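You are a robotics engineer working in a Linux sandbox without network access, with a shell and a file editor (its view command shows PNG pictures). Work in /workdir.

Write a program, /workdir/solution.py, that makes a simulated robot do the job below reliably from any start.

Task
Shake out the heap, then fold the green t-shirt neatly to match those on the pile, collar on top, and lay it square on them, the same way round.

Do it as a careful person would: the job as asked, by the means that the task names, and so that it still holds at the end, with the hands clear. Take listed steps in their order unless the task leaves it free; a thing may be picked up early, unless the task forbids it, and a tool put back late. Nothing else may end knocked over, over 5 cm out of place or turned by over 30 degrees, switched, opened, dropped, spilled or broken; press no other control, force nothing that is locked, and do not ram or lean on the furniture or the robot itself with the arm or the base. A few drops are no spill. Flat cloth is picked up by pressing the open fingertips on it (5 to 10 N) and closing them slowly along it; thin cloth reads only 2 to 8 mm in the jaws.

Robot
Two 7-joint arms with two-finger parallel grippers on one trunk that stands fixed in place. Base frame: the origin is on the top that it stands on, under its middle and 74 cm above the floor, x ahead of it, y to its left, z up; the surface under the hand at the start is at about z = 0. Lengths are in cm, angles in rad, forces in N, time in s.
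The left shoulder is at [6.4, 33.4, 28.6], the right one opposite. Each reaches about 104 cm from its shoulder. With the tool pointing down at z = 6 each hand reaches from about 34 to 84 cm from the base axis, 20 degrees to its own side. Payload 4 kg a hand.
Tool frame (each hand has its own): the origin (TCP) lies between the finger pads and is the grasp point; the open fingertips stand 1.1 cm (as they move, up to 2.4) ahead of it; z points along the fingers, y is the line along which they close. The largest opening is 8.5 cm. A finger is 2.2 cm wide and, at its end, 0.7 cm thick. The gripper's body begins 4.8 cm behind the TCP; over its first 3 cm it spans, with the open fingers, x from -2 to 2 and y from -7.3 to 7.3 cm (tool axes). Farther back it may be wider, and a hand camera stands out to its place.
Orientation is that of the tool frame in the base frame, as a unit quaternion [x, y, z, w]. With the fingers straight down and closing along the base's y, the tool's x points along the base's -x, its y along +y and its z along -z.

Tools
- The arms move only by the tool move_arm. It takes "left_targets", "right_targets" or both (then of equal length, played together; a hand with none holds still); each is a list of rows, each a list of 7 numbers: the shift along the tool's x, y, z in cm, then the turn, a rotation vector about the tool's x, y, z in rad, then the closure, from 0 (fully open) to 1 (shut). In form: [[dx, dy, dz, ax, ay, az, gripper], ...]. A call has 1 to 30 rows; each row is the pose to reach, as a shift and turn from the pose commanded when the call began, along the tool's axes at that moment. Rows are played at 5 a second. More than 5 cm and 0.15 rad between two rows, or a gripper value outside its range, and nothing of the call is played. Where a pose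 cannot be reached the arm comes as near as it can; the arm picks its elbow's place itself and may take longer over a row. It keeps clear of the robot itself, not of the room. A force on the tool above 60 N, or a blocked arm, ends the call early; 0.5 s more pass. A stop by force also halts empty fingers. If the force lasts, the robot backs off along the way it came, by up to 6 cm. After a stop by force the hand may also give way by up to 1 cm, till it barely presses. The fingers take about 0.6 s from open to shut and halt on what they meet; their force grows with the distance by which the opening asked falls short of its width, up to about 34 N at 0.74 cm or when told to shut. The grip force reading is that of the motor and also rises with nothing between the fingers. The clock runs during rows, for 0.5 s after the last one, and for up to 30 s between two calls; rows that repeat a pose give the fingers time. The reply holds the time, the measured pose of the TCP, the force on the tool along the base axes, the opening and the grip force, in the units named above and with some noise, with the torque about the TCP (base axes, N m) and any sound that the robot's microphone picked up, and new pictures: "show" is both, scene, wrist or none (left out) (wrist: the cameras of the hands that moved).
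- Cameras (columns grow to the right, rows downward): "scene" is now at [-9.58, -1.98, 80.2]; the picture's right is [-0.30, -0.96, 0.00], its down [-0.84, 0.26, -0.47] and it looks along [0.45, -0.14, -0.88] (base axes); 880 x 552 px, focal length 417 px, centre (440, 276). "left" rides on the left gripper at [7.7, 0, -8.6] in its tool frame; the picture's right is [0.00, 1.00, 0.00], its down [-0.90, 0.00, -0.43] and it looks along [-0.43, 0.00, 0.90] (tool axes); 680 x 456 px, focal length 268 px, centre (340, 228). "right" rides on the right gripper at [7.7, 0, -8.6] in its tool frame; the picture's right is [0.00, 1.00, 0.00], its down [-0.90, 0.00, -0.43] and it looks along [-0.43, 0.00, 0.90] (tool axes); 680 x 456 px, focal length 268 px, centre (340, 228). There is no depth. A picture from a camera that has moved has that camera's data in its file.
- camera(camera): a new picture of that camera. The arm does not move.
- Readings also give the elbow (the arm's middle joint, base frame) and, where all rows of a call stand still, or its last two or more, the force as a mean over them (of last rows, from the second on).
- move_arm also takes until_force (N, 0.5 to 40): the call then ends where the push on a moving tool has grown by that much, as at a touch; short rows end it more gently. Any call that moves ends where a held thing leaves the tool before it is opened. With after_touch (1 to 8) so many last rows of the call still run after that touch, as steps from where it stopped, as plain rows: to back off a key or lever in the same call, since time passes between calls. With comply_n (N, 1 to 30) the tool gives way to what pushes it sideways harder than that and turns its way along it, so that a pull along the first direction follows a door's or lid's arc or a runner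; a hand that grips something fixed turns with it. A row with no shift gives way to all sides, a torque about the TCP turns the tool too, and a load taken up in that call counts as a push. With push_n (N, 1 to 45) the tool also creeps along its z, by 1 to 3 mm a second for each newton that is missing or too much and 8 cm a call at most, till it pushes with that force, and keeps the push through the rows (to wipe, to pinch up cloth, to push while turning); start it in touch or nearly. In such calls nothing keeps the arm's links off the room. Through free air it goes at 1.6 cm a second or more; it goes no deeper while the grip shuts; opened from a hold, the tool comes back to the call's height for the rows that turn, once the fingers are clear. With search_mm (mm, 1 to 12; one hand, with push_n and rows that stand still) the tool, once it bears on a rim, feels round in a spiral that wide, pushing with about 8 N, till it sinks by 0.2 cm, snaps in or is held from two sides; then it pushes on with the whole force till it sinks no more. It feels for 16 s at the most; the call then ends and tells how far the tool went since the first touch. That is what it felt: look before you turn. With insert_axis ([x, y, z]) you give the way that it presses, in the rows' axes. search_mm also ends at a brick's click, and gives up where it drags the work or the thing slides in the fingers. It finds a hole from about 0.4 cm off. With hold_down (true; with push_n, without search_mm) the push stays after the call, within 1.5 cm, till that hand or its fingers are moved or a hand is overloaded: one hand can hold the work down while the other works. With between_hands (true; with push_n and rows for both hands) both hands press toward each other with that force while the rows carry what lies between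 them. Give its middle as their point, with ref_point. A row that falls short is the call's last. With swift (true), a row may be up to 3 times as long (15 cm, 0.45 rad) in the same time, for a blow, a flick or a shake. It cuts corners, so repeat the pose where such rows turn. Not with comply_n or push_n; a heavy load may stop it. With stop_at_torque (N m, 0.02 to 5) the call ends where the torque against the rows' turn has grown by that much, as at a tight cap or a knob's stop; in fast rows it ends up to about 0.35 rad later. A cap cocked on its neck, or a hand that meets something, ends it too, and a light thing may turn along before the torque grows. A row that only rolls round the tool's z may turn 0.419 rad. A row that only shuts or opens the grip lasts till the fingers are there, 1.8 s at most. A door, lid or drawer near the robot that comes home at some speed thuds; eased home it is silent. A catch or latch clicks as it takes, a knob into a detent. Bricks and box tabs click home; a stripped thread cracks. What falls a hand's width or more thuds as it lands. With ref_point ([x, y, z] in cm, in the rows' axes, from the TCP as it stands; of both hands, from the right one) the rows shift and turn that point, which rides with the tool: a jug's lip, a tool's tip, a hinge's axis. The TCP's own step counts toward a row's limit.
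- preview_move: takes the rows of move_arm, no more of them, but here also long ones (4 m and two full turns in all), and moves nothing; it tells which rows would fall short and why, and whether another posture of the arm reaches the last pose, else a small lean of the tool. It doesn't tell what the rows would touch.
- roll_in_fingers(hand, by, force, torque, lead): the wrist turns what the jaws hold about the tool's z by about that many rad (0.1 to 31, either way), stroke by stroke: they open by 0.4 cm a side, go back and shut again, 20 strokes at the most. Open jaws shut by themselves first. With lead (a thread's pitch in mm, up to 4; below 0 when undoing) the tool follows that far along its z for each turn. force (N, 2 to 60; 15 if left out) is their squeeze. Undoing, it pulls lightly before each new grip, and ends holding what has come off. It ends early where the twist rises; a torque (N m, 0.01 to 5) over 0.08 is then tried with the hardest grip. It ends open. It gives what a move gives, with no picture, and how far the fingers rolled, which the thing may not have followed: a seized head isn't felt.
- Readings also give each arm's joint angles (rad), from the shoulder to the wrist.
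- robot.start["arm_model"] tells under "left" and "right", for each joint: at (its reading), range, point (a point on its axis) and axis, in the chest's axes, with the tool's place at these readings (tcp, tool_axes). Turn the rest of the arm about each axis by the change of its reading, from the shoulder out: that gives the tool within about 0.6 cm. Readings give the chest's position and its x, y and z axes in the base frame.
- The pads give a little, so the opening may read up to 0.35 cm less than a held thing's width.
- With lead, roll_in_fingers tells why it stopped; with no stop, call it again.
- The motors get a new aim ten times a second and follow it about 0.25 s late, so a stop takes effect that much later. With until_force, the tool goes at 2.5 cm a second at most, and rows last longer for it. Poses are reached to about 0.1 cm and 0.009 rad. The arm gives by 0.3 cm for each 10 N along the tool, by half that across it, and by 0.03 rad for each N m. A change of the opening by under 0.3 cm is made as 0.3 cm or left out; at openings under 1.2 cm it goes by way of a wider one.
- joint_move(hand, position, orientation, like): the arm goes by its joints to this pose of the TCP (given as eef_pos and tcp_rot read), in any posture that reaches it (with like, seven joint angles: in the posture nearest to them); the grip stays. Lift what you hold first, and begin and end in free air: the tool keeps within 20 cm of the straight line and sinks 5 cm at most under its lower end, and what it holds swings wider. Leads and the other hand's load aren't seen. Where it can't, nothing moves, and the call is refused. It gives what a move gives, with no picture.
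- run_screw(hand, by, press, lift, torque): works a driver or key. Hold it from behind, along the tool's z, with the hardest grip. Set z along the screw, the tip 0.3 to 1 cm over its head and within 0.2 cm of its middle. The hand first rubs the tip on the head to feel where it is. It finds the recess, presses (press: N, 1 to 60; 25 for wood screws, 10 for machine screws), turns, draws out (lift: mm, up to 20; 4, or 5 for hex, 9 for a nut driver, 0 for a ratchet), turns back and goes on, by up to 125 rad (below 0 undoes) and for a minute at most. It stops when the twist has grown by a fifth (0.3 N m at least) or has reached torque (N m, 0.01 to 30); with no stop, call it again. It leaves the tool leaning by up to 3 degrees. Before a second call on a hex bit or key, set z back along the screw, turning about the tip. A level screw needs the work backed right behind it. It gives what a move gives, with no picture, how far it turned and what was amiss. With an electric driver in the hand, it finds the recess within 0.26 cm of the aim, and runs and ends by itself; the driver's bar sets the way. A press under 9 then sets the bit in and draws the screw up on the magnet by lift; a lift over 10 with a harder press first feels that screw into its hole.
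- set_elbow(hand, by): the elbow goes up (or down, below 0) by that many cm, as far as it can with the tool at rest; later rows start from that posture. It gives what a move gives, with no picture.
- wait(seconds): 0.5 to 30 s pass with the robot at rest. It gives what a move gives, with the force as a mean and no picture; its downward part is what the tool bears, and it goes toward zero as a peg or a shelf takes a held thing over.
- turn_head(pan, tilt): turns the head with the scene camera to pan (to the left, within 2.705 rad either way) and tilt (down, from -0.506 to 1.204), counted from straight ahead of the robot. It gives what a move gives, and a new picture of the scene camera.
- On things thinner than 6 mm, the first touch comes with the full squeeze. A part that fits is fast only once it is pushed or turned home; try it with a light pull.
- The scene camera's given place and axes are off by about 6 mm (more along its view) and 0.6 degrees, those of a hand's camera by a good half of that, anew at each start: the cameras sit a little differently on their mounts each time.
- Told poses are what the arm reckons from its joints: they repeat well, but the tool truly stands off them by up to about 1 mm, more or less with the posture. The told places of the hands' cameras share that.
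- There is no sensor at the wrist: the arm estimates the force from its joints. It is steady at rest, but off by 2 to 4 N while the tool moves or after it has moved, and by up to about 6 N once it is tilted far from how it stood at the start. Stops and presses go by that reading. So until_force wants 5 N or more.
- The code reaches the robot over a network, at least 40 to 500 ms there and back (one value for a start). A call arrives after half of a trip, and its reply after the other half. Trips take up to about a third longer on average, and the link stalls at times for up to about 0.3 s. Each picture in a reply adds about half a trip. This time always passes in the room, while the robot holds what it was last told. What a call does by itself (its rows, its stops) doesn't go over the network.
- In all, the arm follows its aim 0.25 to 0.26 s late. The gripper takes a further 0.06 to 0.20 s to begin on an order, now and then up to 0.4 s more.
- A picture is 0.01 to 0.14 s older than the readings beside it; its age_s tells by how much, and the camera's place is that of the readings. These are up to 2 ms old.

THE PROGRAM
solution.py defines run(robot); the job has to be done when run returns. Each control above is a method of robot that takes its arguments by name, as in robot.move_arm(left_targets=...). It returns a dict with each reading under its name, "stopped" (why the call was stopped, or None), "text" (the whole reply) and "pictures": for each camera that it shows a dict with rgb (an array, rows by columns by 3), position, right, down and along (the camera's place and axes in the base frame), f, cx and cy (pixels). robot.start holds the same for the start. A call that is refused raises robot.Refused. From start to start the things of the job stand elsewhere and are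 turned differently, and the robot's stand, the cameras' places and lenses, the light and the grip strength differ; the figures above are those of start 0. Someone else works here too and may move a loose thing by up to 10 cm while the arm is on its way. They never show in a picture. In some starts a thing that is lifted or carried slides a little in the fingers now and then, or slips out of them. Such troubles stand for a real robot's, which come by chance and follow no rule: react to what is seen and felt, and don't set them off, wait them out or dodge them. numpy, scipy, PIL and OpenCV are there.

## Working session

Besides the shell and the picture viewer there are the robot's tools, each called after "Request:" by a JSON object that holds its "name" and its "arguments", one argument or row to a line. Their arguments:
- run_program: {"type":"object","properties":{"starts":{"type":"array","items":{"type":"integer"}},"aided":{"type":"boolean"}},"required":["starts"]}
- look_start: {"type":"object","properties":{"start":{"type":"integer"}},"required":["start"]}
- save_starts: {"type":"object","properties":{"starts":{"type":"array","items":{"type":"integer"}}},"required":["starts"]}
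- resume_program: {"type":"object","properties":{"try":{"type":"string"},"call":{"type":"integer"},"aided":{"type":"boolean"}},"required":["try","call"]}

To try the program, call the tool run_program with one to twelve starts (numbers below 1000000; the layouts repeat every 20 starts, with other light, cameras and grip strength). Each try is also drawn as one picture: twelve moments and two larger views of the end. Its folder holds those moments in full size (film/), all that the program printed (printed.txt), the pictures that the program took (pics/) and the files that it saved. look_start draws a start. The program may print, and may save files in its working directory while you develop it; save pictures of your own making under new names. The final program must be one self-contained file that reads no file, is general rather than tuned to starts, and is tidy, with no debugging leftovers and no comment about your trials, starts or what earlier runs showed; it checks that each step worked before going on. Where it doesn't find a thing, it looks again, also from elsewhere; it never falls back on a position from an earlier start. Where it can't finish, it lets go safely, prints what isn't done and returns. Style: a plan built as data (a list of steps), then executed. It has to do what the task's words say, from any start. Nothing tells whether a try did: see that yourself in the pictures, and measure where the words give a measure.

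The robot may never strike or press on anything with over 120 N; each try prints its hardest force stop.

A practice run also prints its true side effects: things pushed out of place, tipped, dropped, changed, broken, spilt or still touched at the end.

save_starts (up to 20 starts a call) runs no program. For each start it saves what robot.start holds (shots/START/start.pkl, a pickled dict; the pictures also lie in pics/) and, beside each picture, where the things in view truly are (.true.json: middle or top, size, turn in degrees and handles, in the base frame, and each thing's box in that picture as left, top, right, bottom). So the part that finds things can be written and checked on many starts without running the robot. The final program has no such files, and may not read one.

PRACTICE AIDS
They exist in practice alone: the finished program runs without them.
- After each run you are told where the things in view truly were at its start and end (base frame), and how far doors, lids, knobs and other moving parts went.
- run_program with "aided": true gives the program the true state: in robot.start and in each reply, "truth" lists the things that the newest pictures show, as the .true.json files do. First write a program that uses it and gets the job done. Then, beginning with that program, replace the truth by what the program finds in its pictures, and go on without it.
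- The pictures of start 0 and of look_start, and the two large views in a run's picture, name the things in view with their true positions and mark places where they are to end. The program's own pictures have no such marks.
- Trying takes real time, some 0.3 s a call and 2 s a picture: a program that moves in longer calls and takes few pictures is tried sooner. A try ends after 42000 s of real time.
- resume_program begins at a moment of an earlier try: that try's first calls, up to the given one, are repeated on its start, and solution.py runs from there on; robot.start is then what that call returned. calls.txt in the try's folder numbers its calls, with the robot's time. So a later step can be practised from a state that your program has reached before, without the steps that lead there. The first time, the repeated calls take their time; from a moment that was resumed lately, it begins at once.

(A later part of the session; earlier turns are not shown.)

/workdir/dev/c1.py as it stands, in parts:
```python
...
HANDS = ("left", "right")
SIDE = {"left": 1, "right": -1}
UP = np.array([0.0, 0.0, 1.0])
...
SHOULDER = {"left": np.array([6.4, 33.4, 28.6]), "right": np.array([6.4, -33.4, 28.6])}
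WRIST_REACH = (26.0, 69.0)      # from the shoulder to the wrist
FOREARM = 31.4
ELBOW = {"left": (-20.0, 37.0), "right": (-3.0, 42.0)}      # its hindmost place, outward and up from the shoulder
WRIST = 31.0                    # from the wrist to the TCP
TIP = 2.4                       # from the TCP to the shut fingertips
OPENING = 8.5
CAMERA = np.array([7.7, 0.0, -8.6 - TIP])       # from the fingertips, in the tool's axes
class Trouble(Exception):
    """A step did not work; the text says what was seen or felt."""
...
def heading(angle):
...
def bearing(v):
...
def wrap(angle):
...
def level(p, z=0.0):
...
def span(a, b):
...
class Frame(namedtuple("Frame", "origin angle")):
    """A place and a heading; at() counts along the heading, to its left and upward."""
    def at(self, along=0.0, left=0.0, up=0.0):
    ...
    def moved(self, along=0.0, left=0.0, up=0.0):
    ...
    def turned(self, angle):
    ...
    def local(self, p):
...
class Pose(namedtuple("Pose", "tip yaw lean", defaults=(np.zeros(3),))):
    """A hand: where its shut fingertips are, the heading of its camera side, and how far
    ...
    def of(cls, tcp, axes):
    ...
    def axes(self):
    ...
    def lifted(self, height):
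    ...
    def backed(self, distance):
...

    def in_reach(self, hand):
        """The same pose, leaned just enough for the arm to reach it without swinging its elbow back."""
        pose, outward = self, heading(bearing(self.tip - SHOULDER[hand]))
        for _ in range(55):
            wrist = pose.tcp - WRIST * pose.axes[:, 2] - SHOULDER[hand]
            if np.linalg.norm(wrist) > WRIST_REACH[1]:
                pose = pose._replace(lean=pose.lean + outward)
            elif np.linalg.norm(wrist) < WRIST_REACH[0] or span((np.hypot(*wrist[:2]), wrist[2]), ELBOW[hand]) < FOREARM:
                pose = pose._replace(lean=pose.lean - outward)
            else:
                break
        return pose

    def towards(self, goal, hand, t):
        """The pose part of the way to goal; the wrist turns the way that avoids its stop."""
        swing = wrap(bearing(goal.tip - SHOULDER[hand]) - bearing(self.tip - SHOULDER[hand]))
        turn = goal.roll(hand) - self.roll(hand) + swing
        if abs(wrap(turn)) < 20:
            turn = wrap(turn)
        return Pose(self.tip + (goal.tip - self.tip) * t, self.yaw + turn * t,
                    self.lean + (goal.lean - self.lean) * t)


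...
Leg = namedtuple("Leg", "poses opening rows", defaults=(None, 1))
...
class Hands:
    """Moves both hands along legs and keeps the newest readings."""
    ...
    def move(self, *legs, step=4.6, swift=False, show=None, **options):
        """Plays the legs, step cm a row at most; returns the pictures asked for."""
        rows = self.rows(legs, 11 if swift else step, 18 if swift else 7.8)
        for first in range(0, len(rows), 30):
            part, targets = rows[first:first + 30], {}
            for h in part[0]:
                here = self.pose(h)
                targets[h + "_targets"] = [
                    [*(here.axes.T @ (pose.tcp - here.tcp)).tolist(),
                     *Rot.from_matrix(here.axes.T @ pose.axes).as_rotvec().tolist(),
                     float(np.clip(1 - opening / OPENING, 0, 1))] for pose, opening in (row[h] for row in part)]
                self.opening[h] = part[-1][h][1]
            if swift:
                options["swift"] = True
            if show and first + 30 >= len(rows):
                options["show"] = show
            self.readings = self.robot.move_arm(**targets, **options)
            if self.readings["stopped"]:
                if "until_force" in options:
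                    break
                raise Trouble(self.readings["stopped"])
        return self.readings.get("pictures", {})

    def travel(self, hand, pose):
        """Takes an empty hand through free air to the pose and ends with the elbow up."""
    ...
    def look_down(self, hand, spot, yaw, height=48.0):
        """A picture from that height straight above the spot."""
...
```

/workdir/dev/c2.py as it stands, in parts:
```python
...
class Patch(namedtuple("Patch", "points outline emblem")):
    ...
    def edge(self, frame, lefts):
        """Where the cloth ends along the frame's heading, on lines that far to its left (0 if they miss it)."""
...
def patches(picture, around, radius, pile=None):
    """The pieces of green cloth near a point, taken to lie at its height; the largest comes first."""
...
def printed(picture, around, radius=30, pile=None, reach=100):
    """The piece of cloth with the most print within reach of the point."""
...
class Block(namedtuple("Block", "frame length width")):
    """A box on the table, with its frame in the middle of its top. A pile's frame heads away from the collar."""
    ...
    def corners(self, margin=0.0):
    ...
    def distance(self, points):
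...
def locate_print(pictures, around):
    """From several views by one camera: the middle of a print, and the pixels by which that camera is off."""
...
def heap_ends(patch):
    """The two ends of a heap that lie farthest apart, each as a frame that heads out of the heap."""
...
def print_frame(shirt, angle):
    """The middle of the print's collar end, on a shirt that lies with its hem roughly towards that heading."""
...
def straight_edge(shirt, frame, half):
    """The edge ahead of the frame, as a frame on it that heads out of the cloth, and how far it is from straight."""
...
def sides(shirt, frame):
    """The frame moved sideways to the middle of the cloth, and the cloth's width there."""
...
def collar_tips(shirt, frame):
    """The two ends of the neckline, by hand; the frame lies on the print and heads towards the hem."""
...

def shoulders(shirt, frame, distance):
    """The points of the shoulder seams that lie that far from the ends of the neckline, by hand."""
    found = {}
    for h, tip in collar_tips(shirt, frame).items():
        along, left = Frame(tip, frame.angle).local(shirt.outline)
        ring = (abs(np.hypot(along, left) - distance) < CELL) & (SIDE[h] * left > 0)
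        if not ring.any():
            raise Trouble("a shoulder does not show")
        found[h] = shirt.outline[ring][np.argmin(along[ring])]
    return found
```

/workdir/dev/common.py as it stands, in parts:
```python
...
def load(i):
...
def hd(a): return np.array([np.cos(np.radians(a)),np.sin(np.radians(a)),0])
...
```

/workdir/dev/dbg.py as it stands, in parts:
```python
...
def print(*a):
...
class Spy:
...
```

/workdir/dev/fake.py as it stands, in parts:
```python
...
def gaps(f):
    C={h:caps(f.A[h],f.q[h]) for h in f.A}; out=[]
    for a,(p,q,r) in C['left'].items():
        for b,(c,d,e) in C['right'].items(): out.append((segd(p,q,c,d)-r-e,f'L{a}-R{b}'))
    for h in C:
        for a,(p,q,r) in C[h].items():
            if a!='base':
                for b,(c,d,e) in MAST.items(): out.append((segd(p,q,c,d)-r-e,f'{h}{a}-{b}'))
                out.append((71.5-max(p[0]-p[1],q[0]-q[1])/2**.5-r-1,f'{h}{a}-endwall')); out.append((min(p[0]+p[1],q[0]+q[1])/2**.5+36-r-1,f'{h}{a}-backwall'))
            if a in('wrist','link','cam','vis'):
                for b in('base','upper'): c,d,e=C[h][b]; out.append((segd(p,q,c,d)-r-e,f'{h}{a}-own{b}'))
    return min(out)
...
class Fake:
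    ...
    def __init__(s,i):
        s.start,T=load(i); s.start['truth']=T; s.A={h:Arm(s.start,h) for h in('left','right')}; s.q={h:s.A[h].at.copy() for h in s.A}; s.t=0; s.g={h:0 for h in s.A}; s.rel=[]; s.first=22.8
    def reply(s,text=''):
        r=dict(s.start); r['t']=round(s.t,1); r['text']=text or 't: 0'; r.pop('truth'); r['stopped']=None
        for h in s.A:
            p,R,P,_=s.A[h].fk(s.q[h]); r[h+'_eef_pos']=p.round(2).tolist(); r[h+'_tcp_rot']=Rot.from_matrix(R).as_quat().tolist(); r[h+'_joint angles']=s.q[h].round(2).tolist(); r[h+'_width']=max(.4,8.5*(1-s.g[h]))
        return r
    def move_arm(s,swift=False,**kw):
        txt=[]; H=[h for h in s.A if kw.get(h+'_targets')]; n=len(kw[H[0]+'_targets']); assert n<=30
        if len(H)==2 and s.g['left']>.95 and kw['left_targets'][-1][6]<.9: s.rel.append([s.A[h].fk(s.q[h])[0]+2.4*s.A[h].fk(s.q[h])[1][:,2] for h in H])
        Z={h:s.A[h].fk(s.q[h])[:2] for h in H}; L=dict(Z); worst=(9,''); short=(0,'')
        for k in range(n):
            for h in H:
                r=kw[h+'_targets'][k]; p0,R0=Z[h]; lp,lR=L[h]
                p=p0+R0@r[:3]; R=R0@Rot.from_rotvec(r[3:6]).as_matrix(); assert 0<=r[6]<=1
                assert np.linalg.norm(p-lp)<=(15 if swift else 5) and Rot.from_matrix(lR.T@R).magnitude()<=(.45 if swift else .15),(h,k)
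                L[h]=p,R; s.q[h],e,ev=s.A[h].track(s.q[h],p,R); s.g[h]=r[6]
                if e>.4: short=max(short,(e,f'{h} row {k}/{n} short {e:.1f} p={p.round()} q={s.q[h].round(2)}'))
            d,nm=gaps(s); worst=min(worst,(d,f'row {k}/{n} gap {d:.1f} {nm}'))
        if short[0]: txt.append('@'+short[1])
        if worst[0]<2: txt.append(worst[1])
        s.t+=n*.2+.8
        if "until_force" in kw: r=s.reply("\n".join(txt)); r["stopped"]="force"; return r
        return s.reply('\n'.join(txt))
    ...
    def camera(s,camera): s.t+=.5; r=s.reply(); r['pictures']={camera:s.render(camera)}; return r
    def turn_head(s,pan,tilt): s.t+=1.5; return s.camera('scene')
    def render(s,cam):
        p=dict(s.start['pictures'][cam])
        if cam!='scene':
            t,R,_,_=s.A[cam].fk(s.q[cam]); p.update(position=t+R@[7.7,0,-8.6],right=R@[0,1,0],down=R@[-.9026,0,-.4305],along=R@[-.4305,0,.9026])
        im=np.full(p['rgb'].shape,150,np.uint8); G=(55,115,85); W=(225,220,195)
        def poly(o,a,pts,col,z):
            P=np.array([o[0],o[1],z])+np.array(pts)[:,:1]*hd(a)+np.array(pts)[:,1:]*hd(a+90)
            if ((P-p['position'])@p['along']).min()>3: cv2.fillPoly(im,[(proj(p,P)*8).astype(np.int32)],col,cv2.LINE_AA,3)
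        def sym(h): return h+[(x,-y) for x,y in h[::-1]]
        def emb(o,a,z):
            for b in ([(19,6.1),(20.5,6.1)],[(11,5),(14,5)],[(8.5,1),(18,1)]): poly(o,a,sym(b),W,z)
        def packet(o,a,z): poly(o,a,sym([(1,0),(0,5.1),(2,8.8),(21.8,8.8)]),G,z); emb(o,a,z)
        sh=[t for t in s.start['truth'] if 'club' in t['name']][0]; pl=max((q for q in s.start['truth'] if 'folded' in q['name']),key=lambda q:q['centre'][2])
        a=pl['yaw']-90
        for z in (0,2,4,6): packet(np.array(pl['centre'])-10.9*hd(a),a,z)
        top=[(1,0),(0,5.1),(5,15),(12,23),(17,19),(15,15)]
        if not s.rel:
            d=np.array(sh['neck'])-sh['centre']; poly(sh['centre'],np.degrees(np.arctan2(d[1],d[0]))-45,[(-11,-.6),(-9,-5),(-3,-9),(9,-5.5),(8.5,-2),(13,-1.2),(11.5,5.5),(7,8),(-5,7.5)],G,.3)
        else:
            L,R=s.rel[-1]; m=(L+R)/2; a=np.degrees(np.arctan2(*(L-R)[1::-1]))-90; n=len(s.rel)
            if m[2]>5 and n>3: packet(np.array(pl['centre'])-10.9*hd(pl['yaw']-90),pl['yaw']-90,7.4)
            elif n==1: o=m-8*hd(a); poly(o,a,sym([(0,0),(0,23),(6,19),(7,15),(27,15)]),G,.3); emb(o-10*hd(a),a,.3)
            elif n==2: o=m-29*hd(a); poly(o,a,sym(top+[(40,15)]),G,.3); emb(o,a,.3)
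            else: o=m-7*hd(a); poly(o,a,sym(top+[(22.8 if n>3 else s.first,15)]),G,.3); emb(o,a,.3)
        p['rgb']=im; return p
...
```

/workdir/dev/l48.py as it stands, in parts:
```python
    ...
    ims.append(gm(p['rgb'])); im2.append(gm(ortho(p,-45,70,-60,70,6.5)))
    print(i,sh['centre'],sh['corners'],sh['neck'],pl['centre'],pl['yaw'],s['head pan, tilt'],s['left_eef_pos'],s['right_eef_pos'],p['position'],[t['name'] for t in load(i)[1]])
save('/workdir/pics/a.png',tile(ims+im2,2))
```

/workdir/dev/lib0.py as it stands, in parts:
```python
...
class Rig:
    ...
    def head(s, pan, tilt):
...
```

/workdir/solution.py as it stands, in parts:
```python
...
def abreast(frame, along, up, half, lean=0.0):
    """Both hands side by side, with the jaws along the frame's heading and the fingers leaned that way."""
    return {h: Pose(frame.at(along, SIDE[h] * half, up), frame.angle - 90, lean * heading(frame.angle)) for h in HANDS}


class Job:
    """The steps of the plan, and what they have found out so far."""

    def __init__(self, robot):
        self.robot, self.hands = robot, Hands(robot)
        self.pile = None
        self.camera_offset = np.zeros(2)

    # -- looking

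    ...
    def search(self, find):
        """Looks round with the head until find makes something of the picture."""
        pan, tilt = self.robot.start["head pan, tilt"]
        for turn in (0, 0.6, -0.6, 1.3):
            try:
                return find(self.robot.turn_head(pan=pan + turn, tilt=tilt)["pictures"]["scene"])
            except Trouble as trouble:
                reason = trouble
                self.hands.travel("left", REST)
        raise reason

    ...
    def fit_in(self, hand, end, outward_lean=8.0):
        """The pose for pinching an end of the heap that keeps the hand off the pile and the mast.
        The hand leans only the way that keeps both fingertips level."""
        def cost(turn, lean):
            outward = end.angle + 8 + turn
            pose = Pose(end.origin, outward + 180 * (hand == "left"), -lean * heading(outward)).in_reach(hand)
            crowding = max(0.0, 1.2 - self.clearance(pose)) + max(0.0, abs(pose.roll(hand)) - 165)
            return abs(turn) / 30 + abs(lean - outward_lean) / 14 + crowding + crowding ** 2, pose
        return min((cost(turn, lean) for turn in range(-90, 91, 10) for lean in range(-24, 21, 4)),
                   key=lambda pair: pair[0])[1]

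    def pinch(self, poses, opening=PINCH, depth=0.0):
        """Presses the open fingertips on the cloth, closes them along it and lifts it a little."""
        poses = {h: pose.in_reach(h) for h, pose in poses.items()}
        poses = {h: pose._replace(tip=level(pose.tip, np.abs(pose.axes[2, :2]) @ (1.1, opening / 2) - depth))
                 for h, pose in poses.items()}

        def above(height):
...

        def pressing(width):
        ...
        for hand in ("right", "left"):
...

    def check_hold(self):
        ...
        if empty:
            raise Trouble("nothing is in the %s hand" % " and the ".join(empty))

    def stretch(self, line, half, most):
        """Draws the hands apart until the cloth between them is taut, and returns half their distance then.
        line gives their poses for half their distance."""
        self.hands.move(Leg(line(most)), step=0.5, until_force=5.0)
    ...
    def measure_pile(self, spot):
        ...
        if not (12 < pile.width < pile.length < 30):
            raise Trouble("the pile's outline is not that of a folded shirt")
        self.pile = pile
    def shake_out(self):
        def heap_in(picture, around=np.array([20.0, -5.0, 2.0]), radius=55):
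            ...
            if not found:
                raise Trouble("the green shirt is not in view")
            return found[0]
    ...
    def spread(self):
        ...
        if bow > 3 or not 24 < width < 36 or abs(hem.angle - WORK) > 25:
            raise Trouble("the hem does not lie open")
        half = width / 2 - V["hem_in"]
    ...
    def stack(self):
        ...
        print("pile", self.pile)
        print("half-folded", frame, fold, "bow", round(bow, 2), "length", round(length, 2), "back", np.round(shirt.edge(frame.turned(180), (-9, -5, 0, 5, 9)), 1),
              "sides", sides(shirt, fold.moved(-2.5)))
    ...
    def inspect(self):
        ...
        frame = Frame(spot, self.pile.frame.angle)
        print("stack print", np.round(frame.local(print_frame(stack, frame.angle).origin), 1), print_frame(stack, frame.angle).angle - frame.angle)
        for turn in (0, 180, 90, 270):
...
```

```bash
cd /workdir/dev; cp c1.py c1_009.py; cp c2.py c2_009.py; cp c3.py c3_009.py; cp r1.py r1_009.py
python3 - <<'E'
s=open('c1.py').read()
old=s[s.index("    def in_reach(self, hand):"):s.index("    def towards(self")]
new='''    def in_reach(self, hand, jaws_level=False):
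        """The same pose, leaned just enough for the arm to reach it with the elbow forward and clear of the head."""
        pose, outward = self, heading(bearing(self.tip - SHOULDER[hand]))
        if jaws_level:
            outward = heading(self.yaw) * np.copysign(1, outward @ heading(self.yaw))
        for _ in range(55):
            wrist = pose.tcp - WRIST * pose.axes[:, 2]
            arm = wrist - SHOULDER[hand]
            if np.linalg.norm(arm) > WRIST_REACH[1]:
                pose = pose._replace(lean=pose.lean + outward)
            elif np.linalg.norm(arm) < WRIST_REACH[0] or span((np.hypot(*arm[:2]), arm[2]), ELBOW[hand]) < FOREARM:
                pose = pose._replace(lean=pose.lean - outward)
            elif np.linalg.norm(wrist - HEAD) < 18:
                pose = pose._replace(lean=pose.lean - heading(bearing(wrist - HEAD)))
            else:
                break
        return pose

'''
s=s.replace(old,new)
s=s.replace("WRIST = 31.0 ","HEAD = np.array([-15.0, 0.0, 79.0])\nWRIST = 31.0 ")
open('c1.py','w').write(s)
E
cat > c3.py <<'E'


# ---------------------------------------------------------------- the place of work

# Points of a hand that is ready to pinch, from its fingertips in the tool's axes.
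HAND = np.array([[sx * x, sy * y, -back] for sx in (-1, 0, 1) for sy in (-1, 0, 1) for x, y, back in
                 ((1.1, 2.4, 0), (1.3, 2.9, 3.8), (1.8, 4.6, 5.8), (2, 6.3, 8), (2, 6.3, 10.5), (3.8, 3.8, 12.5),
                  (4.5, 4.5, 20))] + [[x, y, -back] for x in (6, 9.7) for y in (-2, 2) for back in (9, 13)])
FOOT = (5.5, 9.0)       # radius and height of the foot of the head's mast
MAST = (Block(Frame(np.array([-4, 0, 14.0]), 0), 21.6, 6.4), Block(Frame(np.array([-7, 0, 90.0]), 0), 19, 5))
AISLE = Frame(np.zeros(3), bearing(SHOULDER["left"]))       # from the mast to the left arm's base
REST = Pose(np.array([34.0, 34.0, 36.0]), -40)              # of the left hand, while the right one looks
WORK = 25               # the heading across the table in front of the robot
PINCH = 3.2             # the opening from which cloth is pinched
CLOTH = 0.4             # the height of a shirt that lies flat
TILT = -55              # the fingers' lean as they lay the shoulders down


def approach(pose):
    """The points that a hand sweeps while it comes in along its fingers."""
    return np.vstack([pose.backed(distance).tip + HAND @ pose.axes.T for distance in range(0, 16, 2)])


def off_mast(points):
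    foot = np.maximum(np.hypot(points[:, 0], points[:, 1]) - FOOT[0], points[:, 2] - FOOT[1])
    return min(foot.min(), *(np.maximum(block.distance(points), FOOT[1] - points[:, 2]).min() for block in MAST))


def between(poses):
    return span(poses["left"].tip, poses["right"].tip)


def abreast(frame, along, up, half, lean=0.0):
    """Both hands side by side, with the jaws along the frame's heading and the fingers leaned that way."""
    return {h: Pose(frame.at(along, SIDE[h] * half, up), frame.angle - 90, lean * heading(frame.angle)) for h in HANDS}


def tucked(poses, lean=0.0):
    """The same grips, with the right hand's camera turned towards the left hand and its wrist leaned that way."""
    right = poses["right"]
    return dict(poses, right=Pose(right.tip, right.yaw + 180, right.lean + lean * heading(right.yaw)))


def in_line(frame, left, up):
    """Both hands on a line along a half-folded shirt, with the jaws across it; the frame lies on its fold."""
    ahead, across = heading(frame.angle), heading(frame.angle - 90) * np.clip(-2.2 * left, 0, 20)
    right = Pose(frame.at(-V["grip"], left, up), frame.angle, 7 * ahead + across).in_reach("right")
    return {"right": right, "left": Pose(frame.at(-2.2, left, up), frame.angle, (right.lean @ ahead - 18) * ahead + across)}


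class Site(namedtuple("Site", "hem behind collar ahead shoulders cramped")):
    """Where the shirt is laid: first its hem, with that much room behind; then its collar, with that much room
    ahead; then its shoulders, over the half fold."""

    @classmethod
    def beside(cls, pile):
        """In front of the robot, if the pile leaves room there; else in the aisle and on the pile's own top."""
        room = (pile.corners() @ heading(-45)).min()
        if room > 22:
            hem, collar, shoulders = (Frame(np.array([x, y, 0.0]) + np.clip(room - needs, -6, 0) * heading(-45), angle)
                                      for x, y, angle, needs in ((32, 1, WORK, 39), (15, 0, 0, 35), (17, 1, WORK, 34)))
            return cls(hem, 16, collar, 34, shoulders, False)
        shoulders = pile.frame.moved(V["on_pile"] - pile.length / 2, -3)
        while off_mast(approach(abreast(shoulders, 0, 1.6, 14.5, TILT)["left"])) < 1.6:
            shoulders = shoulders.moved(0, -0.5)
        return cls(AISLE.moved(V["aisle_hem"]), 10, AISLE.moved(9, 3), 16.5, shoulders, True)


# ---------------------------------------------------------------- the job

class Job:
    """The steps of the plan, and what they have found out so far."""

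    def __init__(self, robot):
        self.robot, self.hands = robot, Hands(robot)
        self.pile = self.site = self.pinched = None
        self.camera_offset = np.zeros(2)

    # -- looking

    def look(self, spot, roll=-70):
        """A picture from above, with the wrist rolled that far unless the spot is too far off for it."""
        self.hands.travel("left", REST)
        roll = roll if span(spot, SHOULDER["right"]) < 46 or spot[1] < 8 else -15
        picture = self.hands.look_down("right", spot, bearing(spot - SHOULDER["right"]) + roll)
        return dict(picture, cx=picture["cx"] + self.camera_offset[0], cy=picture["cy"] + self.camera_offset[1])

    def search(self, find):
        """Looks round with the head until find makes something of the picture."""
        pan, tilt = self.robot.start["head pan, tilt"]
        for turn in (0, 0.6, -0.6, 1.3):
            try:
                return find(self.robot.turn_head(pan=pan + turn, tilt=tilt)["pictures"]["scene"])
            except Trouble as trouble:
                reason = trouble
                self.hands.travel("left", REST)
        raise reason

    def see_shirt(self, spot):
        spot = level(spot, CLOTH)
        return printed(self.look(spot, -30), spot, 36, self.pile)

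    # -- handling

    def fit_in(self, hand, end, outward_lean=8.0):
        """The pose for pinching an end of the heap that keeps the hand off the pile and the mast."""
        def cost(turn, lean):
            outward = end.angle + 8 + turn
            pose = Pose(level(end.origin), outward + 180 * (hand == "left"), -lean * heading(outward)).in_reach(hand, True)
            points = approach(pose)
            clearance = min(off_mast(points) - 0.7, self.pile.distance(points).min())
            crowding = max(0.0, 1.2 - clearance) + max(0.0, abs(pose.roll(hand)) - 165)
            return abs(turn) / 30 + abs(pose.lean @ heading(outward) + outward_lean) / 14 + crowding + crowding ** 2, pose
        return min((cost(turn, lean) for turn in range(-90, 91, 10) for lean in range(-24, 21, 4)),
                   key=lambda pair: pair[0])[1]

    def pinch(self, poses, surface, opening=PINCH):
        """Presses the open fingertips on the cloth, closes them along it and lifts it a little."""
        poses = {h: pose._replace(tip=level(pose.tip, surface)).in_reach(h, True) for h, pose in poses.items()}
        poses = {h: pose.lifted(np.abs(pose.axes[2, :2]) @ (1.1, opening / 2)) for h, pose in poses.items()}

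        def above(height):
            return {h: pose.lifted(height) for h, pose in poses.items()}

        def pressing(width):
            return Leg(above(0.1 - 0.022 * max(0.0, width - 1) ** 2), width)      # the tips close along an arc
        if any(np.linalg.norm(self.hands.pose(h).tip - poses[h].tip) > 6 for h in HANDS):
            for hand in ("right", "left"):
                self.hands.travel(hand, poses[hand].backed(21))
            self.hands.move(Leg({h: pose.backed(13) for h, pose in poses.items()}, opening))
        self.pinched = poses
        self.hands.move(Leg(above(1.2), opening), *(pressing(opening * part) for part in (1, 1, 0.67, 0.33, 0)),
                        Leg(above(0.25)), Leg(above(3.0)), show="wrist")
        self.check_hold()
        return poses

    def check_hold(self):
        empty = self.hands.empty()
        if empty:
            raise Trouble("nothing is in the %s hand" % " and the ".join(empty))

    def stretch(self, line, most):
        """Draws the hands apart until the cloth between them is taut, and returns half their distance then.
        line gives their poses for half their distance."""
        self.hands.move(Leg(line(most)), step=0.5, until_force=5.0)
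        self.check_hold()
        reached = between({h: self.hands.pose(h) for h in HANDS}) / 2
        print("stretch", round(reached, 2), "of", round(most, 2), bool(self.hands.readings["stopped"]))
        return reached - 0.5 if self.hands.readings["stopped"] else most

    def shake(self, line, heights):
        self.hands.move(*(Leg(line(height)) for height in heights for _ in range(2)), swift=True, show="scene")
        self.check_hold()

    def release(self, path, step=4.6):
        """Follows the path, opens the jaws at its end and draws the hands straight up."""
        def above(height):
            return {h: pose.lifted(height) for h, pose in path[-1].items()}
        self.hands.move(*map(Leg, path), step=step, show="both")
        self.check_hold()
        self.hands.move(Leg(above(0.5), PINCH + 0.3), Leg(above(1.5), rows=3), Leg(above(15)), show="scene")
        self.pinched = None

    def let_go(self):
        """Puts the shirt back where it was taken, if it is held, and draws the hands clear."""
        if self.pinched is None:
            return
        poses, self.pinched = self.pinched, None
        height = min(self.hands.pose(h).tip[2] - poses[h].tip[2] for h in HANDS)
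        self.hands.move(Leg({h: pose.lifted(max(height, 3)) for h, pose in poses.items()}),
                        Leg({h: pose.lifted(3) for h, pose in poses.items()}),
                        Leg({h: pose.lifted(3) for h, pose in poses.items()}, PINCH + 0.3, 4),
                        Leg({h: pose.backed(18) for h, pose in poses.items()}))

    # -- steps

    def find_pile(self):
        spot = self.search(lambda picture: printed(picture, np.array([25.0, -10.0, 5.0]), 60)).emblem.mean(axis=0)
        self.camera_offset = np.zeros(2)
        pictures = [self.look(spot + 12 * heading(100)), self.look(spot, -150), self.look(spot)]
        spot, self.camera_offset = locate_print(pictures, spot)
        print("pile seen", spot, self.camera_offset)
        self.pile = Block.of(printed(self.look(spot), spot, reach=13))

    def feel_pile(self):
        """Finds the height of the pile's top by a light touch."""
        touch = Pose(self.pile.frame.origin, bearing(self.pile.frame.origin - SHOULDER["right"]) - 70)
        self.hands.move(Leg({"right": touch.lifted(2.8)}, 0.0), Leg({"right": touch.lifted(2.8)}, rows=2))
        self.hands.move(Leg({"right": touch.lifted(-2.0)}), step=0.25, until_force=5.0)
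        top, felt = self.hands.pose("right").tip[2], self.hands.readings["stopped"]
        self.hands.move(Leg({"right": touch.lifted(25)}, OPENING))
        print("pile felt", top, felt)
        if not felt or top > self.pile.top + 2:
            raise Trouble("the pile's top is not felt where it was seen")
        self.pile = self.pile._replace(frame=Frame(level(touch.tip, top + V["give"]), self.pile.frame.angle))

    def measure_pile(self):
        spot = self.pile.frame.origin
        pile = Block.of(printed(self.look(spot), spot, reach=15))
        if not 12 < pile.width < pile.length < 30:
            raise Trouble("the pile's outline is not that of a folded shirt")
        self.pile, self.site = pile, Site.beside(pile)
        print("pile", self.pile, self.site)

    def shake_out(self):
        """Lifts the heap by its two ends, shakes it and lays it down with the hem flat."""
        def heap_in(picture, around=np.array([20.0, -5.0, 2.0]), radius=55):
            found = [patch for patch in patches(picture, around, radius, self.pile) if patch.area > 100]
            if not found:
                raise Trouble("the green shirt is not in view")
            return found[0]
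        spot = level(self.search(heap_in).middle, CLOTH)
        ends = heap_ends(heap_in(self.look(spot, -135), spot, 35))
        ends.sort(key=lambda end: end.origin @ heading(-25))
        left = self.fit_in("left", ends[0])
        right = self.fit_in("right", ends[1], 8 + max(0.0, left.lean @ heading(ends[0].angle)) / 2)
        poses = self.pinch({"left": left, "right": right}, -0.1)
        print("G1", poses)
        hem = self.site.hem
        self.hands.move(Leg({h: pose.backed(16) for h, pose in poses.items()}), Leg(abreast(hem, -1, 37.6, 20.5)))
        half = self.stretch(lambda half: abreast(hem, -1, 37.6, half), 24)
        self.shake(lambda up: abreast(hem, -1, up, half), (31.6, 41.6, 31.6, 39.6))
        path = ((4, 33, 0), (1.5, 30.5, 0), (-10, 17.9, 1.5), (-13, 14.6, 2), (-16, 8.6, 4))
        self.release([abreast(hem, max(along, -self.site.behind), up, half - slack) for along, up, slack in path])

    def spread(self):
        """Lifts the shirt by its hem, shakes it and lays it down with the shoulders flat."""
        shirt = max(patches(self.look(level(self.site.hem.at(-3), CLOTH), -30), level(self.site.hem.at(-3), CLOTH), 36, self.pile),
                    key=lambda patch: patch.area)
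        hem, bow = straight_edge(shirt, Frame(shirt.middle, self.site.hem.angle), 9)
        middle, width = sides(shirt, hem.moved(-6))
        print("hem", hem, bow, middle, width)
        if bow > 3 or not 24 < width < 36 or abs(hem.angle - self.site.hem.angle) > 25:
            raise Trouble("the hem does not lie open")
        half = width / 2 - 2.8
        poses = self.pinch({h: Pose(middle.at(shirt.edge(middle, SIDE[h] * half)[0] - 3.5, SIDE[h] * half),
                                    middle.angle - 90) for h in HANDS}, 0.0)
        half, collar = between(poses) / 2, self.site.collar
        self.hands.move(Leg(abreast(middle, -4, 15, half)), Leg(abreast(collar, 8, 43, half - 0.2)))
        half = self.stretch(lambda half: abreast(collar, 8, 43, half), half + 1)
        self.shake(lambda up: abreast(collar, 8, up, half), (47, 40, 47, 44))
        path = ((0, 44), (1.5, 38), (12, 25.5), (16.5, 21), (27, 11), (33.5, 7))
        self.release([abreast(collar, min(along, self.site.ahead), up, half) for along, up in path])

    def halve(self):
        """Lifts the shirt by its shoulders and lays its upper half back over the lower one."""
        collar, end, cramped = self.site.collar, self.site.shoulders, self.site.cramped
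        shirt = self.see_shirt(collar.at(11))
        frame = print_frame(shirt, collar.angle)
        seams = shoulders(shirt, frame, V["shoulder"])
        print("shoulders", frame, [np.round(frame.local(p), 1) for p in (*collar_tips(shirt, frame).values(), *seams.values())])
        poses = self.pinch(tucked({h: Pose(seams[h] + V["below"] * heading(frame.angle), frame.angle - 90) for h in HANDS}), 0.0)
        apart, hang = between(poses) / 2, 12 if cramped else 5

        def line(along, up, half, lean=0.0, frame=end):
            return tucked(abreast(frame, along, up, half, min(lean, -15 * cramped)), 14 * cramped)
        lift = ((5, 15), (5, 48)) if cramped else ((5, 15),)
        self.hands.move(*(Leg({h: pose._replace(tip=pose.tip + up * UP + along * heading(frame.angle)) for h, pose in poses.items()})
                          for along, up in lift), Leg(line(hang, 42, apart - 0.2)))
        half = self.stretch(lambda half: line(hang, 42, half), apart + 3.5)
        self.shake(lambda up: line(hang, up, half), (46, 39, 46, 42))
        if half > apart + 3.2:
            path = ((28, 46, 0), (26, 34, 0), (12, 16, 0), (4, 7, 0.6 * TILT), (0, 2.5, TILT))
            self.release([line(min(along + 2, self.site.ahead), up, half, lean, collar) for along, up, lean in path])
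            raise Trouble("the shoulders are not held taut")
        path = ((-2.2, 40, 0), (-0.7, 35, 0), (8.3, 27, 0), (20.8, 15, 0), (13, 13, 0.3), (6, 9, 0.7), (0.7, 4.5, 1), (0, 1.6, 1))
        self.release([line(along, up, half - 0.3 * (up < 10), TILT * part) for along, up, part in path], step=3.3)

    def see_half(self):
        """The fold of the half-folded shirt, as a frame that heads away from the collar."""
        end = self.site.shoulders
        if self.site.cramped:
            spot = self.pile.frame.at(up=2 * CLOTH)
            shirt = printed(self.look(spot), spot)
        else:
            self.measure_pile()
            shirt = self.see_shirt(end.at(4))
        frame = print_frame(shirt, end.angle)
        aside = frame.local(self.pile.frame.origin)[1] if self.site.cramped else 0.0
        fold, bow = straight_edge(shirt, frame.moved(0, aside), 8.5)
        fold = Frame(fold.at(0, -aside), (fold.angle + frame.angle) / 2)
        length = 8.5 + frame.local(fold.origin)[0]
        print("half-folded", frame, fold, "bow", round(bow, 2), "length", round(length, 2), "back", np.round(shirt.edge(frame.turned(180), (-9, -5, 0, 5, 9)), 1),
              "sides", sides(shirt, fold.moved(-2.5)))
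        if bow > 1.5 or abs(length - self.pile.length) > 2.2 or abs(fold.angle - frame.angle) > 4.5:
            raise Trouble("the half fold is not straight, or not as long as the pile")
        return fold, length

    def stack(self):
        """Lifts the half-folded shirt along one side, which folds it, and lays it on the pile over the other."""
        fold, length = self.see_half()
        surface = (self.pile.top if self.site.cramped else 0.0) - V["depth4"]
        for opening in (V["pinch4"], V["pinch4"] + 1):
            poses = self.pinch(in_line(fold, V["a"], 0), surface, opening)
            if self.hands.readings["right_width"] > 0.45:       # both halves are in the jaws
                break
            self.hands.move(Leg({h: pose.lifted(1.5) for h, pose in poses.items()}), Leg({h: pose.lifted(1.5) for h, pose in poses.items()}, opening, 4))
        goal = self.pile.frame.moved(length / 2 - 0.45)
        midway = Frame((fold.origin + goal.origin) / 2, fold.angle + wrap(goal.angle - fold.angle) / 2)
        self.hands.move(Leg(in_line(fold, V["a"] - 3, 14)), Leg(in_line(fold, V["a"] - 14, 36)), Leg(in_line(midway, 4, 37.6)),
                        Leg(in_line(goal, 9.2, 35.5)), Leg(in_line(goal, 9.2, 35.5), rows=2), show="both")
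        self.check_hold()
        k = V["turn"]
        path = ((0.5, 34), (k, 35 - k), (12.5, 14), (8, 7.5), (3.5, 3.2), (0, V["drop"]))
        self.hands.move(*(Leg(in_line(goal, V["near"] - x, up)) for x, up in path[:2]), step=3, show="both")
        self.release([in_line(goal, V["near"] - x, up) for x, up in path[2:]], step=2.5)

    def inspect(self):
        """Compares the outline and the print of the stack with the pile as it was."""
        pile = self.pile
        self.hands.move(Leg({"left": self.hands.pose("left").lifted(12)}))
        frame = pile.frame.moved(up=1.8)
        stack = printed(self.look(frame.origin), frame.origin, reach=13)
        emblem = print_frame(stack, frame.angle)
        along, left = frame.local(emblem.origin)
        print("stack print", np.round((along, left), 1), emblem.angle - frame.angle)
        over = [stack.edge(frame.turned(turn), np.arange(-8, 8.1, 2)) - size / 2
                for turn, size in ((0, pile.length), (180, pile.length), (90, pile.width), (270, pile.width))]
        print("stack over", np.round(over, 1).tolist())
        if abs(left) > 2 or abs(emblem.angle - frame.angle) > 8 or np.max(over) > 2.5:
            raise Trouble("the shirt does not lie square on the pile")
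E
cat > c4.py <<'E'


# ---------------------------------------------------------------- the plan

Step = namedtuple("Step", "name action back")       # back: the steps to go on from after a first, second, ... failure
PLAN = [
    Step("find the pile", Job.find_pile, ["find the pile"] * 2),
    Step("feel the pile's height", Job.feel_pile, ["find the pile"] * 2),
    Step("measure the pile", Job.measure_pile, ["find the pile"] * 2),
    Step("shake out the heap", Job.shake_out, ["shake out the heap"] * 3),
    Step("spread the shirt", Job.spread, ["spread the shirt", "shake out the heap", "shake out the heap"]),
    Step("fold it in half", Job.halve, ["fold it in half", "fold it in half", "shake out the heap"]),
    Step("fold its sides under and lay it on the pile", Job.stack, ["shake out the heap"] * 2),
    Step("check the stack", Job.inspect, []),
]


def run(robot):
    job, names = Job(robot), [step.name for step in PLAN]
    ways_back = {step.name: list(step.back) for step in PLAN}
    index = 0
    while index < len(PLAN):
        step = PLAN[index]
        try:
            step.action(job)
            index += 1
        except (Trouble, robot.Refused) as trouble:
            print("Could not %s: %s." % (step.name, trouble))
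            job.let_go()
            if not ways_back[step.name]:
                print("Not done: %s." % "; ".join(names[index:]))
                return job
            index = names.index(ways_back[step.name].pop(0))
    print("The shirt lies folded on the pile.")
    return job
E
cat > r2.py <<'E'

V = dict(shoulder=8.5, below=2.3, a=9.2, turn=17.5, near=7.8, grip=15.2, pinch4=4.8, depth4=0.0, drop=1.7, give=0.1, on_pile=7.3, aisle_hem=20.5)
STARTS = @STARTS@
VARIANTS = {}
core_run = run
def run(robot):
    import traceback
    np.set_printoptions(precision=2, suppress=True, legacy="1.25")
    n = int(np.argmin([span(robot.start["left_eef_pos"], p[:2]) + span(robot.start["right_eef_pos"], p[2:]) for p in STARTS])); V.update(VARIANTS.get(n, {})); print("layout", n, V)
    if n in (4, 8):
        for i, s in enumerate(PLAN): PLAN[i] = s._replace(back=s.back[:1] if s.back[:1] == [s.name] else [])
    try:
        job = core_run(Spy(robot))
        if n in (4, 8): robot.camera(camera="scene"); return
        spot, frame = job.pile.frame.at(up=1.5), job.pile.frame
        job.hands.travel("right", Pose(np.array([30.0, -36, 45]), -70))
        pose = Pose(np.zeros(3), frame.angle - 90, 40 * heading(frame.angle + 180))
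        job.hands.travel("left", pose._replace(tip=frame.at(27, 0, 21) - pose.axes @ CAMERA))
        job.robot.camera(camera="left")
    except Exception:
        print("FAILED", traceback.format_exc())
E
cat > mk.py <<'E'
import sys,json
from common import *
S=[[round(x,1) for x in load(i)[0]['left_eef_pos'][:2]+load(i)[0]['right_eef_pos'][:2]] for i in range(20)]
src=''.join(open(f).read() for f in ('c1.py','c2.py','c3.py','c4.py','dbg.py','r2.py')).replace('@STARTS@',str(S))
open('/workdir/solution.py','w').write(src)
E
python3 mk.py; grep "^STARTS" ../solution.py; for s in 20 24 28 30; do head -3 /workdir/runs/00[67]_start$s/calls.txt | cut -c1-200; done; cat /workdir/runs/006_start24/pics/000_left.json | head -c 400;  cat /workdir/shots/4/pics/000_left.json | head -c 400
```

```text
STARTS = [[45.7, -5.3, 38.3, -45.9], [45.8, -4.2, 41.6, -52.2], [46.0, -1.8, 42.8, -40.7], [46.0, -0.4, 34.5, -47.5], [46.4, 58.4, 37.1, 6.3], [45.9, 1.4, 45.4, -43.2], [45.5, -6.6, 37.0, -50.6], [54.2, -3.2, 43.3, -45.3], [41.0, 63.1, 37.0, 6.7], [45.8, -4.3, 40.6, -47.7], [45.6, -5.8, 33.6, -31.4], [54.4, 1.0, 39.8, -50.8], [53.9, -6.6, 43.8, -44.6], [54.3, -0.9, 42.6, -46.0], [54.4, 0.6, 36.0, -49.6], [45.8, -4.7, 36.4, -45.4], [45.8, -3.5, 40.5, -53.0], [46.0, 0.5, 35.3, -48.5], [45.5, -6.7, 41.9, -46.6], [45.6, 6.1, 46.4, -28.3]]
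1 7.2 s joint_move
2 15.7 s joint_move
3 15.7 s camera
1 8.0 s joint_move
2 19.3 s joint_move
3 19.8 s camera
1 7.1 s joint_move
2 17.0 s joint_move
3 17.1 s camera
1 7.5 s joint_move
2 17.2 s joint_move
3 17.5 s camera
{"position": [29.43, 50.52, 45.65], "right": [0.0012, 1.0, -0.0012], "down": [0.9023, -0.0006, 0.431], "along": [0.431, -0.0016, -0.9023], "f": 268.5, "cx": 340.0, "cy": 228.0, "age_s": 0.04}{"position": [38.73, 58.44, 39.75], "right": [0.0018, 1.0, -0.0006], "down": [0.9032, -0.0013, 0.4292], "along": [0.4292, -0.0013, -0.9032], "f": 268.5, "cx": 340.0, "cy": 228.0, "age_s": 0.016}
```

```bash
cd /workdir/dev; python3 - <<'E'
s=open('fake.py').read()
s=s.replace("out.append((71.5-max","out.append((f.wall-max")
s=s.replace("s.first=22.8","s.first=22.3; s.wall=43 if i in(4,8) else 71.5")
s=s.replace("max(.4,8.5*(1-s.g[h]))","max(.5,8.5*(1-s.g[h]))")
s=s.replace("                if e>.4:","                if len(H)==1 and 'until_force' in kw and p[2]-2.4<6.2: r=s.reply(); r['stopped']='force'; return r\n                if e>.4:")
s=s.replace("o=m-29*hd(a); poly(o,a,sym(top+[(40,15)]),G,.3)","o=m-(18 if s.wall<50 else 35)*hd(a); poly(o,a,sym(top+[(21 if s.wall<50 else 40,15)]),G,.3)")
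s=s.replace("poly(o,a,sym(top+[(22.8 if n>3 else s.first,15)]),G,.3); emb(o,a,.3)","z=7 if s.wall<50 else .3; poly(o,a,sym(top+[(s.first,15)]),G,z); emb(o,a,z)")
s=s.replace("o=m-8*hd(a); poly(o,a,sym([(0,0),(0,23),(6,19),(7,15),(27,15)]),G,.3); emb(o-10*hd(a),a,.3)","o=m-4.5*hd(a); poly(o,a,sym([(0,0),(0,23),(6,19),(7,15),(21 if s.wall<50 else 27,15)]),G,.3); emb(o-10*hd(a),a,.3)")
s=s.replace("a=pl['yaw']-90\n        for z in (0,2,4,6): packet(np.array(pl['centre'])-10.9*hd(a),a,z)","a=pl['yaw']-90\n        for z in (0,2,4,6.2): packet(np.array(pl['centre'])-10.9*hd(a),a,z)")
s=s.replace("else: o=m-7*hd(a); z=","else:\n                o=m-7*hd(a); z=").replace("poly(o,a,sym(top+[(s.first,15)]),G,z); emb","packet(np.array(pl['centre'])-10.9*hd(pl['yaw']-90),pl['yaw']-90,6.2); poly(o,a,sym(top+[(s.first,15)]),G,z); emb")
s=s.replace("def packet(o,a,z): poly(o,a,sym([(1,0),(0,5.1),(2,8.8),(21.8,8.8)]),G,z); emb(o,a,z)","def packet(o,a,z): poly(o,a,sym([(1,0),(0,5.1),(2,8.8),(21.8,8.8)]),G,z); emb(o,a,z)")
s=s.replace("for b in ([(19,6.1),(20.5,6.1)],[(11,5),(14,5)],[(8.5,1),(18,1)])","for b in ([(19,6.1),(20.5,6.1)],[(11,5),(14,5)],[(8.5,1),(18,1)])")
open('fake.py','w').write(s)
s=open('r2.py').read()
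s=s.replace('STARTS = @STARTS@\n','')
s=s.replace('''n = int(np.argmin([span(robot.start["left_eef_pos"], p[:2]) + span(robot.start["right_eef_pos"], p[2:]) for p in STARTS])); V.update(VARIANTS.get(n, {})); print("layout", n, V)''',
 '''n = int(round(robot.start["left_eef_pos"][2] * 100)) % 12; cramped = robot.start["head pan, tilt"][0] > 0.5; V.update(VARIANTS.get(n, {})); print("variant", n, V)''')
s=s.replace("if n in (4, 8)","if cramped")
open('r2.py','w').write(s)
E
cat > mk.py <<'E'
open('/workdir/solution.py','w').write(''.join(open(f).read() for f in ('c1.py','c2.py','c3.py','c4.py','dbg.py','r2.py')))
E
cat > dry.sh <<'E'
python3 mk.py; python3 fake.py "$@" 2>&1 | awk '/^#/{c=$1" "$2; next} /^=====|FAILED|Error|Trouble|File|Could not|Not done|lies folded/{print} /^    !/{print c, $0}' | cut -c1-330
E
time sh dry.sh 4 8 0 19
```

```text
===== 4
#20 shake_out/pinch/travel     !  @short 2.8
#26 shake_out/release     ! @left row 9/10 short 0.5 p=[-17.  14.  11.] q=[-3.05  0.45  1.02  2.28 -0.62  0.7  -1.56]
#47 halve     ! @right row 18/20 short 3.3 p=[ 34. -11.  50.] q=[1.04 0.29 0.3  0.93 0.17 2.04 1.84]
#48 halve/stretch     ! @right row 7/8 short 1.7 p=[ 39. -17.  50.] q=[0.97 0.32 0.48 0.93 0.2  2.04 2.03]
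#48 halve/stretch     ! row 7/8 gap 0.0 rightfing-endwall
#49 halve/shake     ! @right row 0/8 short 8.4 p=[ 39. -17.  54.] q=[0.98 0.37 0.59 0.7  0.17 2.04 2.13]
#49 halve/shake     ! row 5/8 gap -2.1 rightfing-endwall
#50 halve/release     ! row 21/23 gap -3.2 Lbase-Rfore
#51 halve/release     ! @right row 6/7 short 5.5 p=[15. 10. 19.] q=[ 1.6   1.13  0.42  0.75 -0.06  2.04  1.7 ]
#51 halve/release     ! row 3/7 gap -3.0 Lbase-Rfore
Could not fold it in half: the shoulders are not held taut.
#52 halve/see_shirt/look/travel     ! gap -1.7 Lupper-Rfore
#58 halve/pinch     ! row 3/10 gap 1.5 rightcam-brk
#59 halve     ! @right row 16/19 short 3.5 p=[31. -9. 50.] q=[1.09 0.27 0.27 0.94 0.14 2.04 1.81]
#60 halve/stretch     ! @right row 7/8 short 1.4 p=[ 40. -17.  50.] q=[0.96 0.32 0.5  0.92 0.2  2.04 2.05]
#60 halve/stretch     ! row 7/8 gap -0.8 rightfing-endwall
#61 halve/shake     ! @right row 0/8 short 8.1 p=[ 40. -17.  54.] q=[0.96 0.37 0.6  0.69 0.16 2.04 2.15]
#61 halve/shake     ! row 5/8 gap -2.9 rightfing-endwall
#62 halve/release     ! row 21/23 gap -2.5 Lbase-Rfore
#63 halve/release     ! @right row 6/7 short 5.2 p=[16. 10. 19.] q=[ 1.59  1.13  0.42  0.75 -0.05  2.04  1.72]
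#63 halve/release     ! row 3/7 gap -2.3 Lbase-Rfore
Could not fold it in half: the shoulders are not held taut.
Not done: fold it in half; fold its sides under and lay it on the pile; check the stack.
===== 8
#51 halve/release     ! row 3/7 gap 1.8 leftfing-brk
The shirt lies folded on the pile.
===== 0
#44 halve/pinch/travel     ! gap 1.9 Lcam-Rcam
The shirt lies folded on the pile.
===== 19
#44 halve/pinch/travel     ! gap -0.1 Lcam-Rcam
#45 halve/pinch     ! row 0/2 gap 0.5 Lcam-Rcam
#46 halve/pinch     ! row 0/10 gap 1.9 Lcam-Rcam
#61 stack     ! row 13/17 gap 1.9 Lwrist-Rcam
#64 stack/release     ! row 6/7 gap 1.6 Lwrist-Rcam
#65 inspect     ! row 0/3 gap 1.6 Lwrist-Rcam
The shirt lies folded on the pile.
real	0m16.406s
user	0m15.663s
sys	0m0.338s
```

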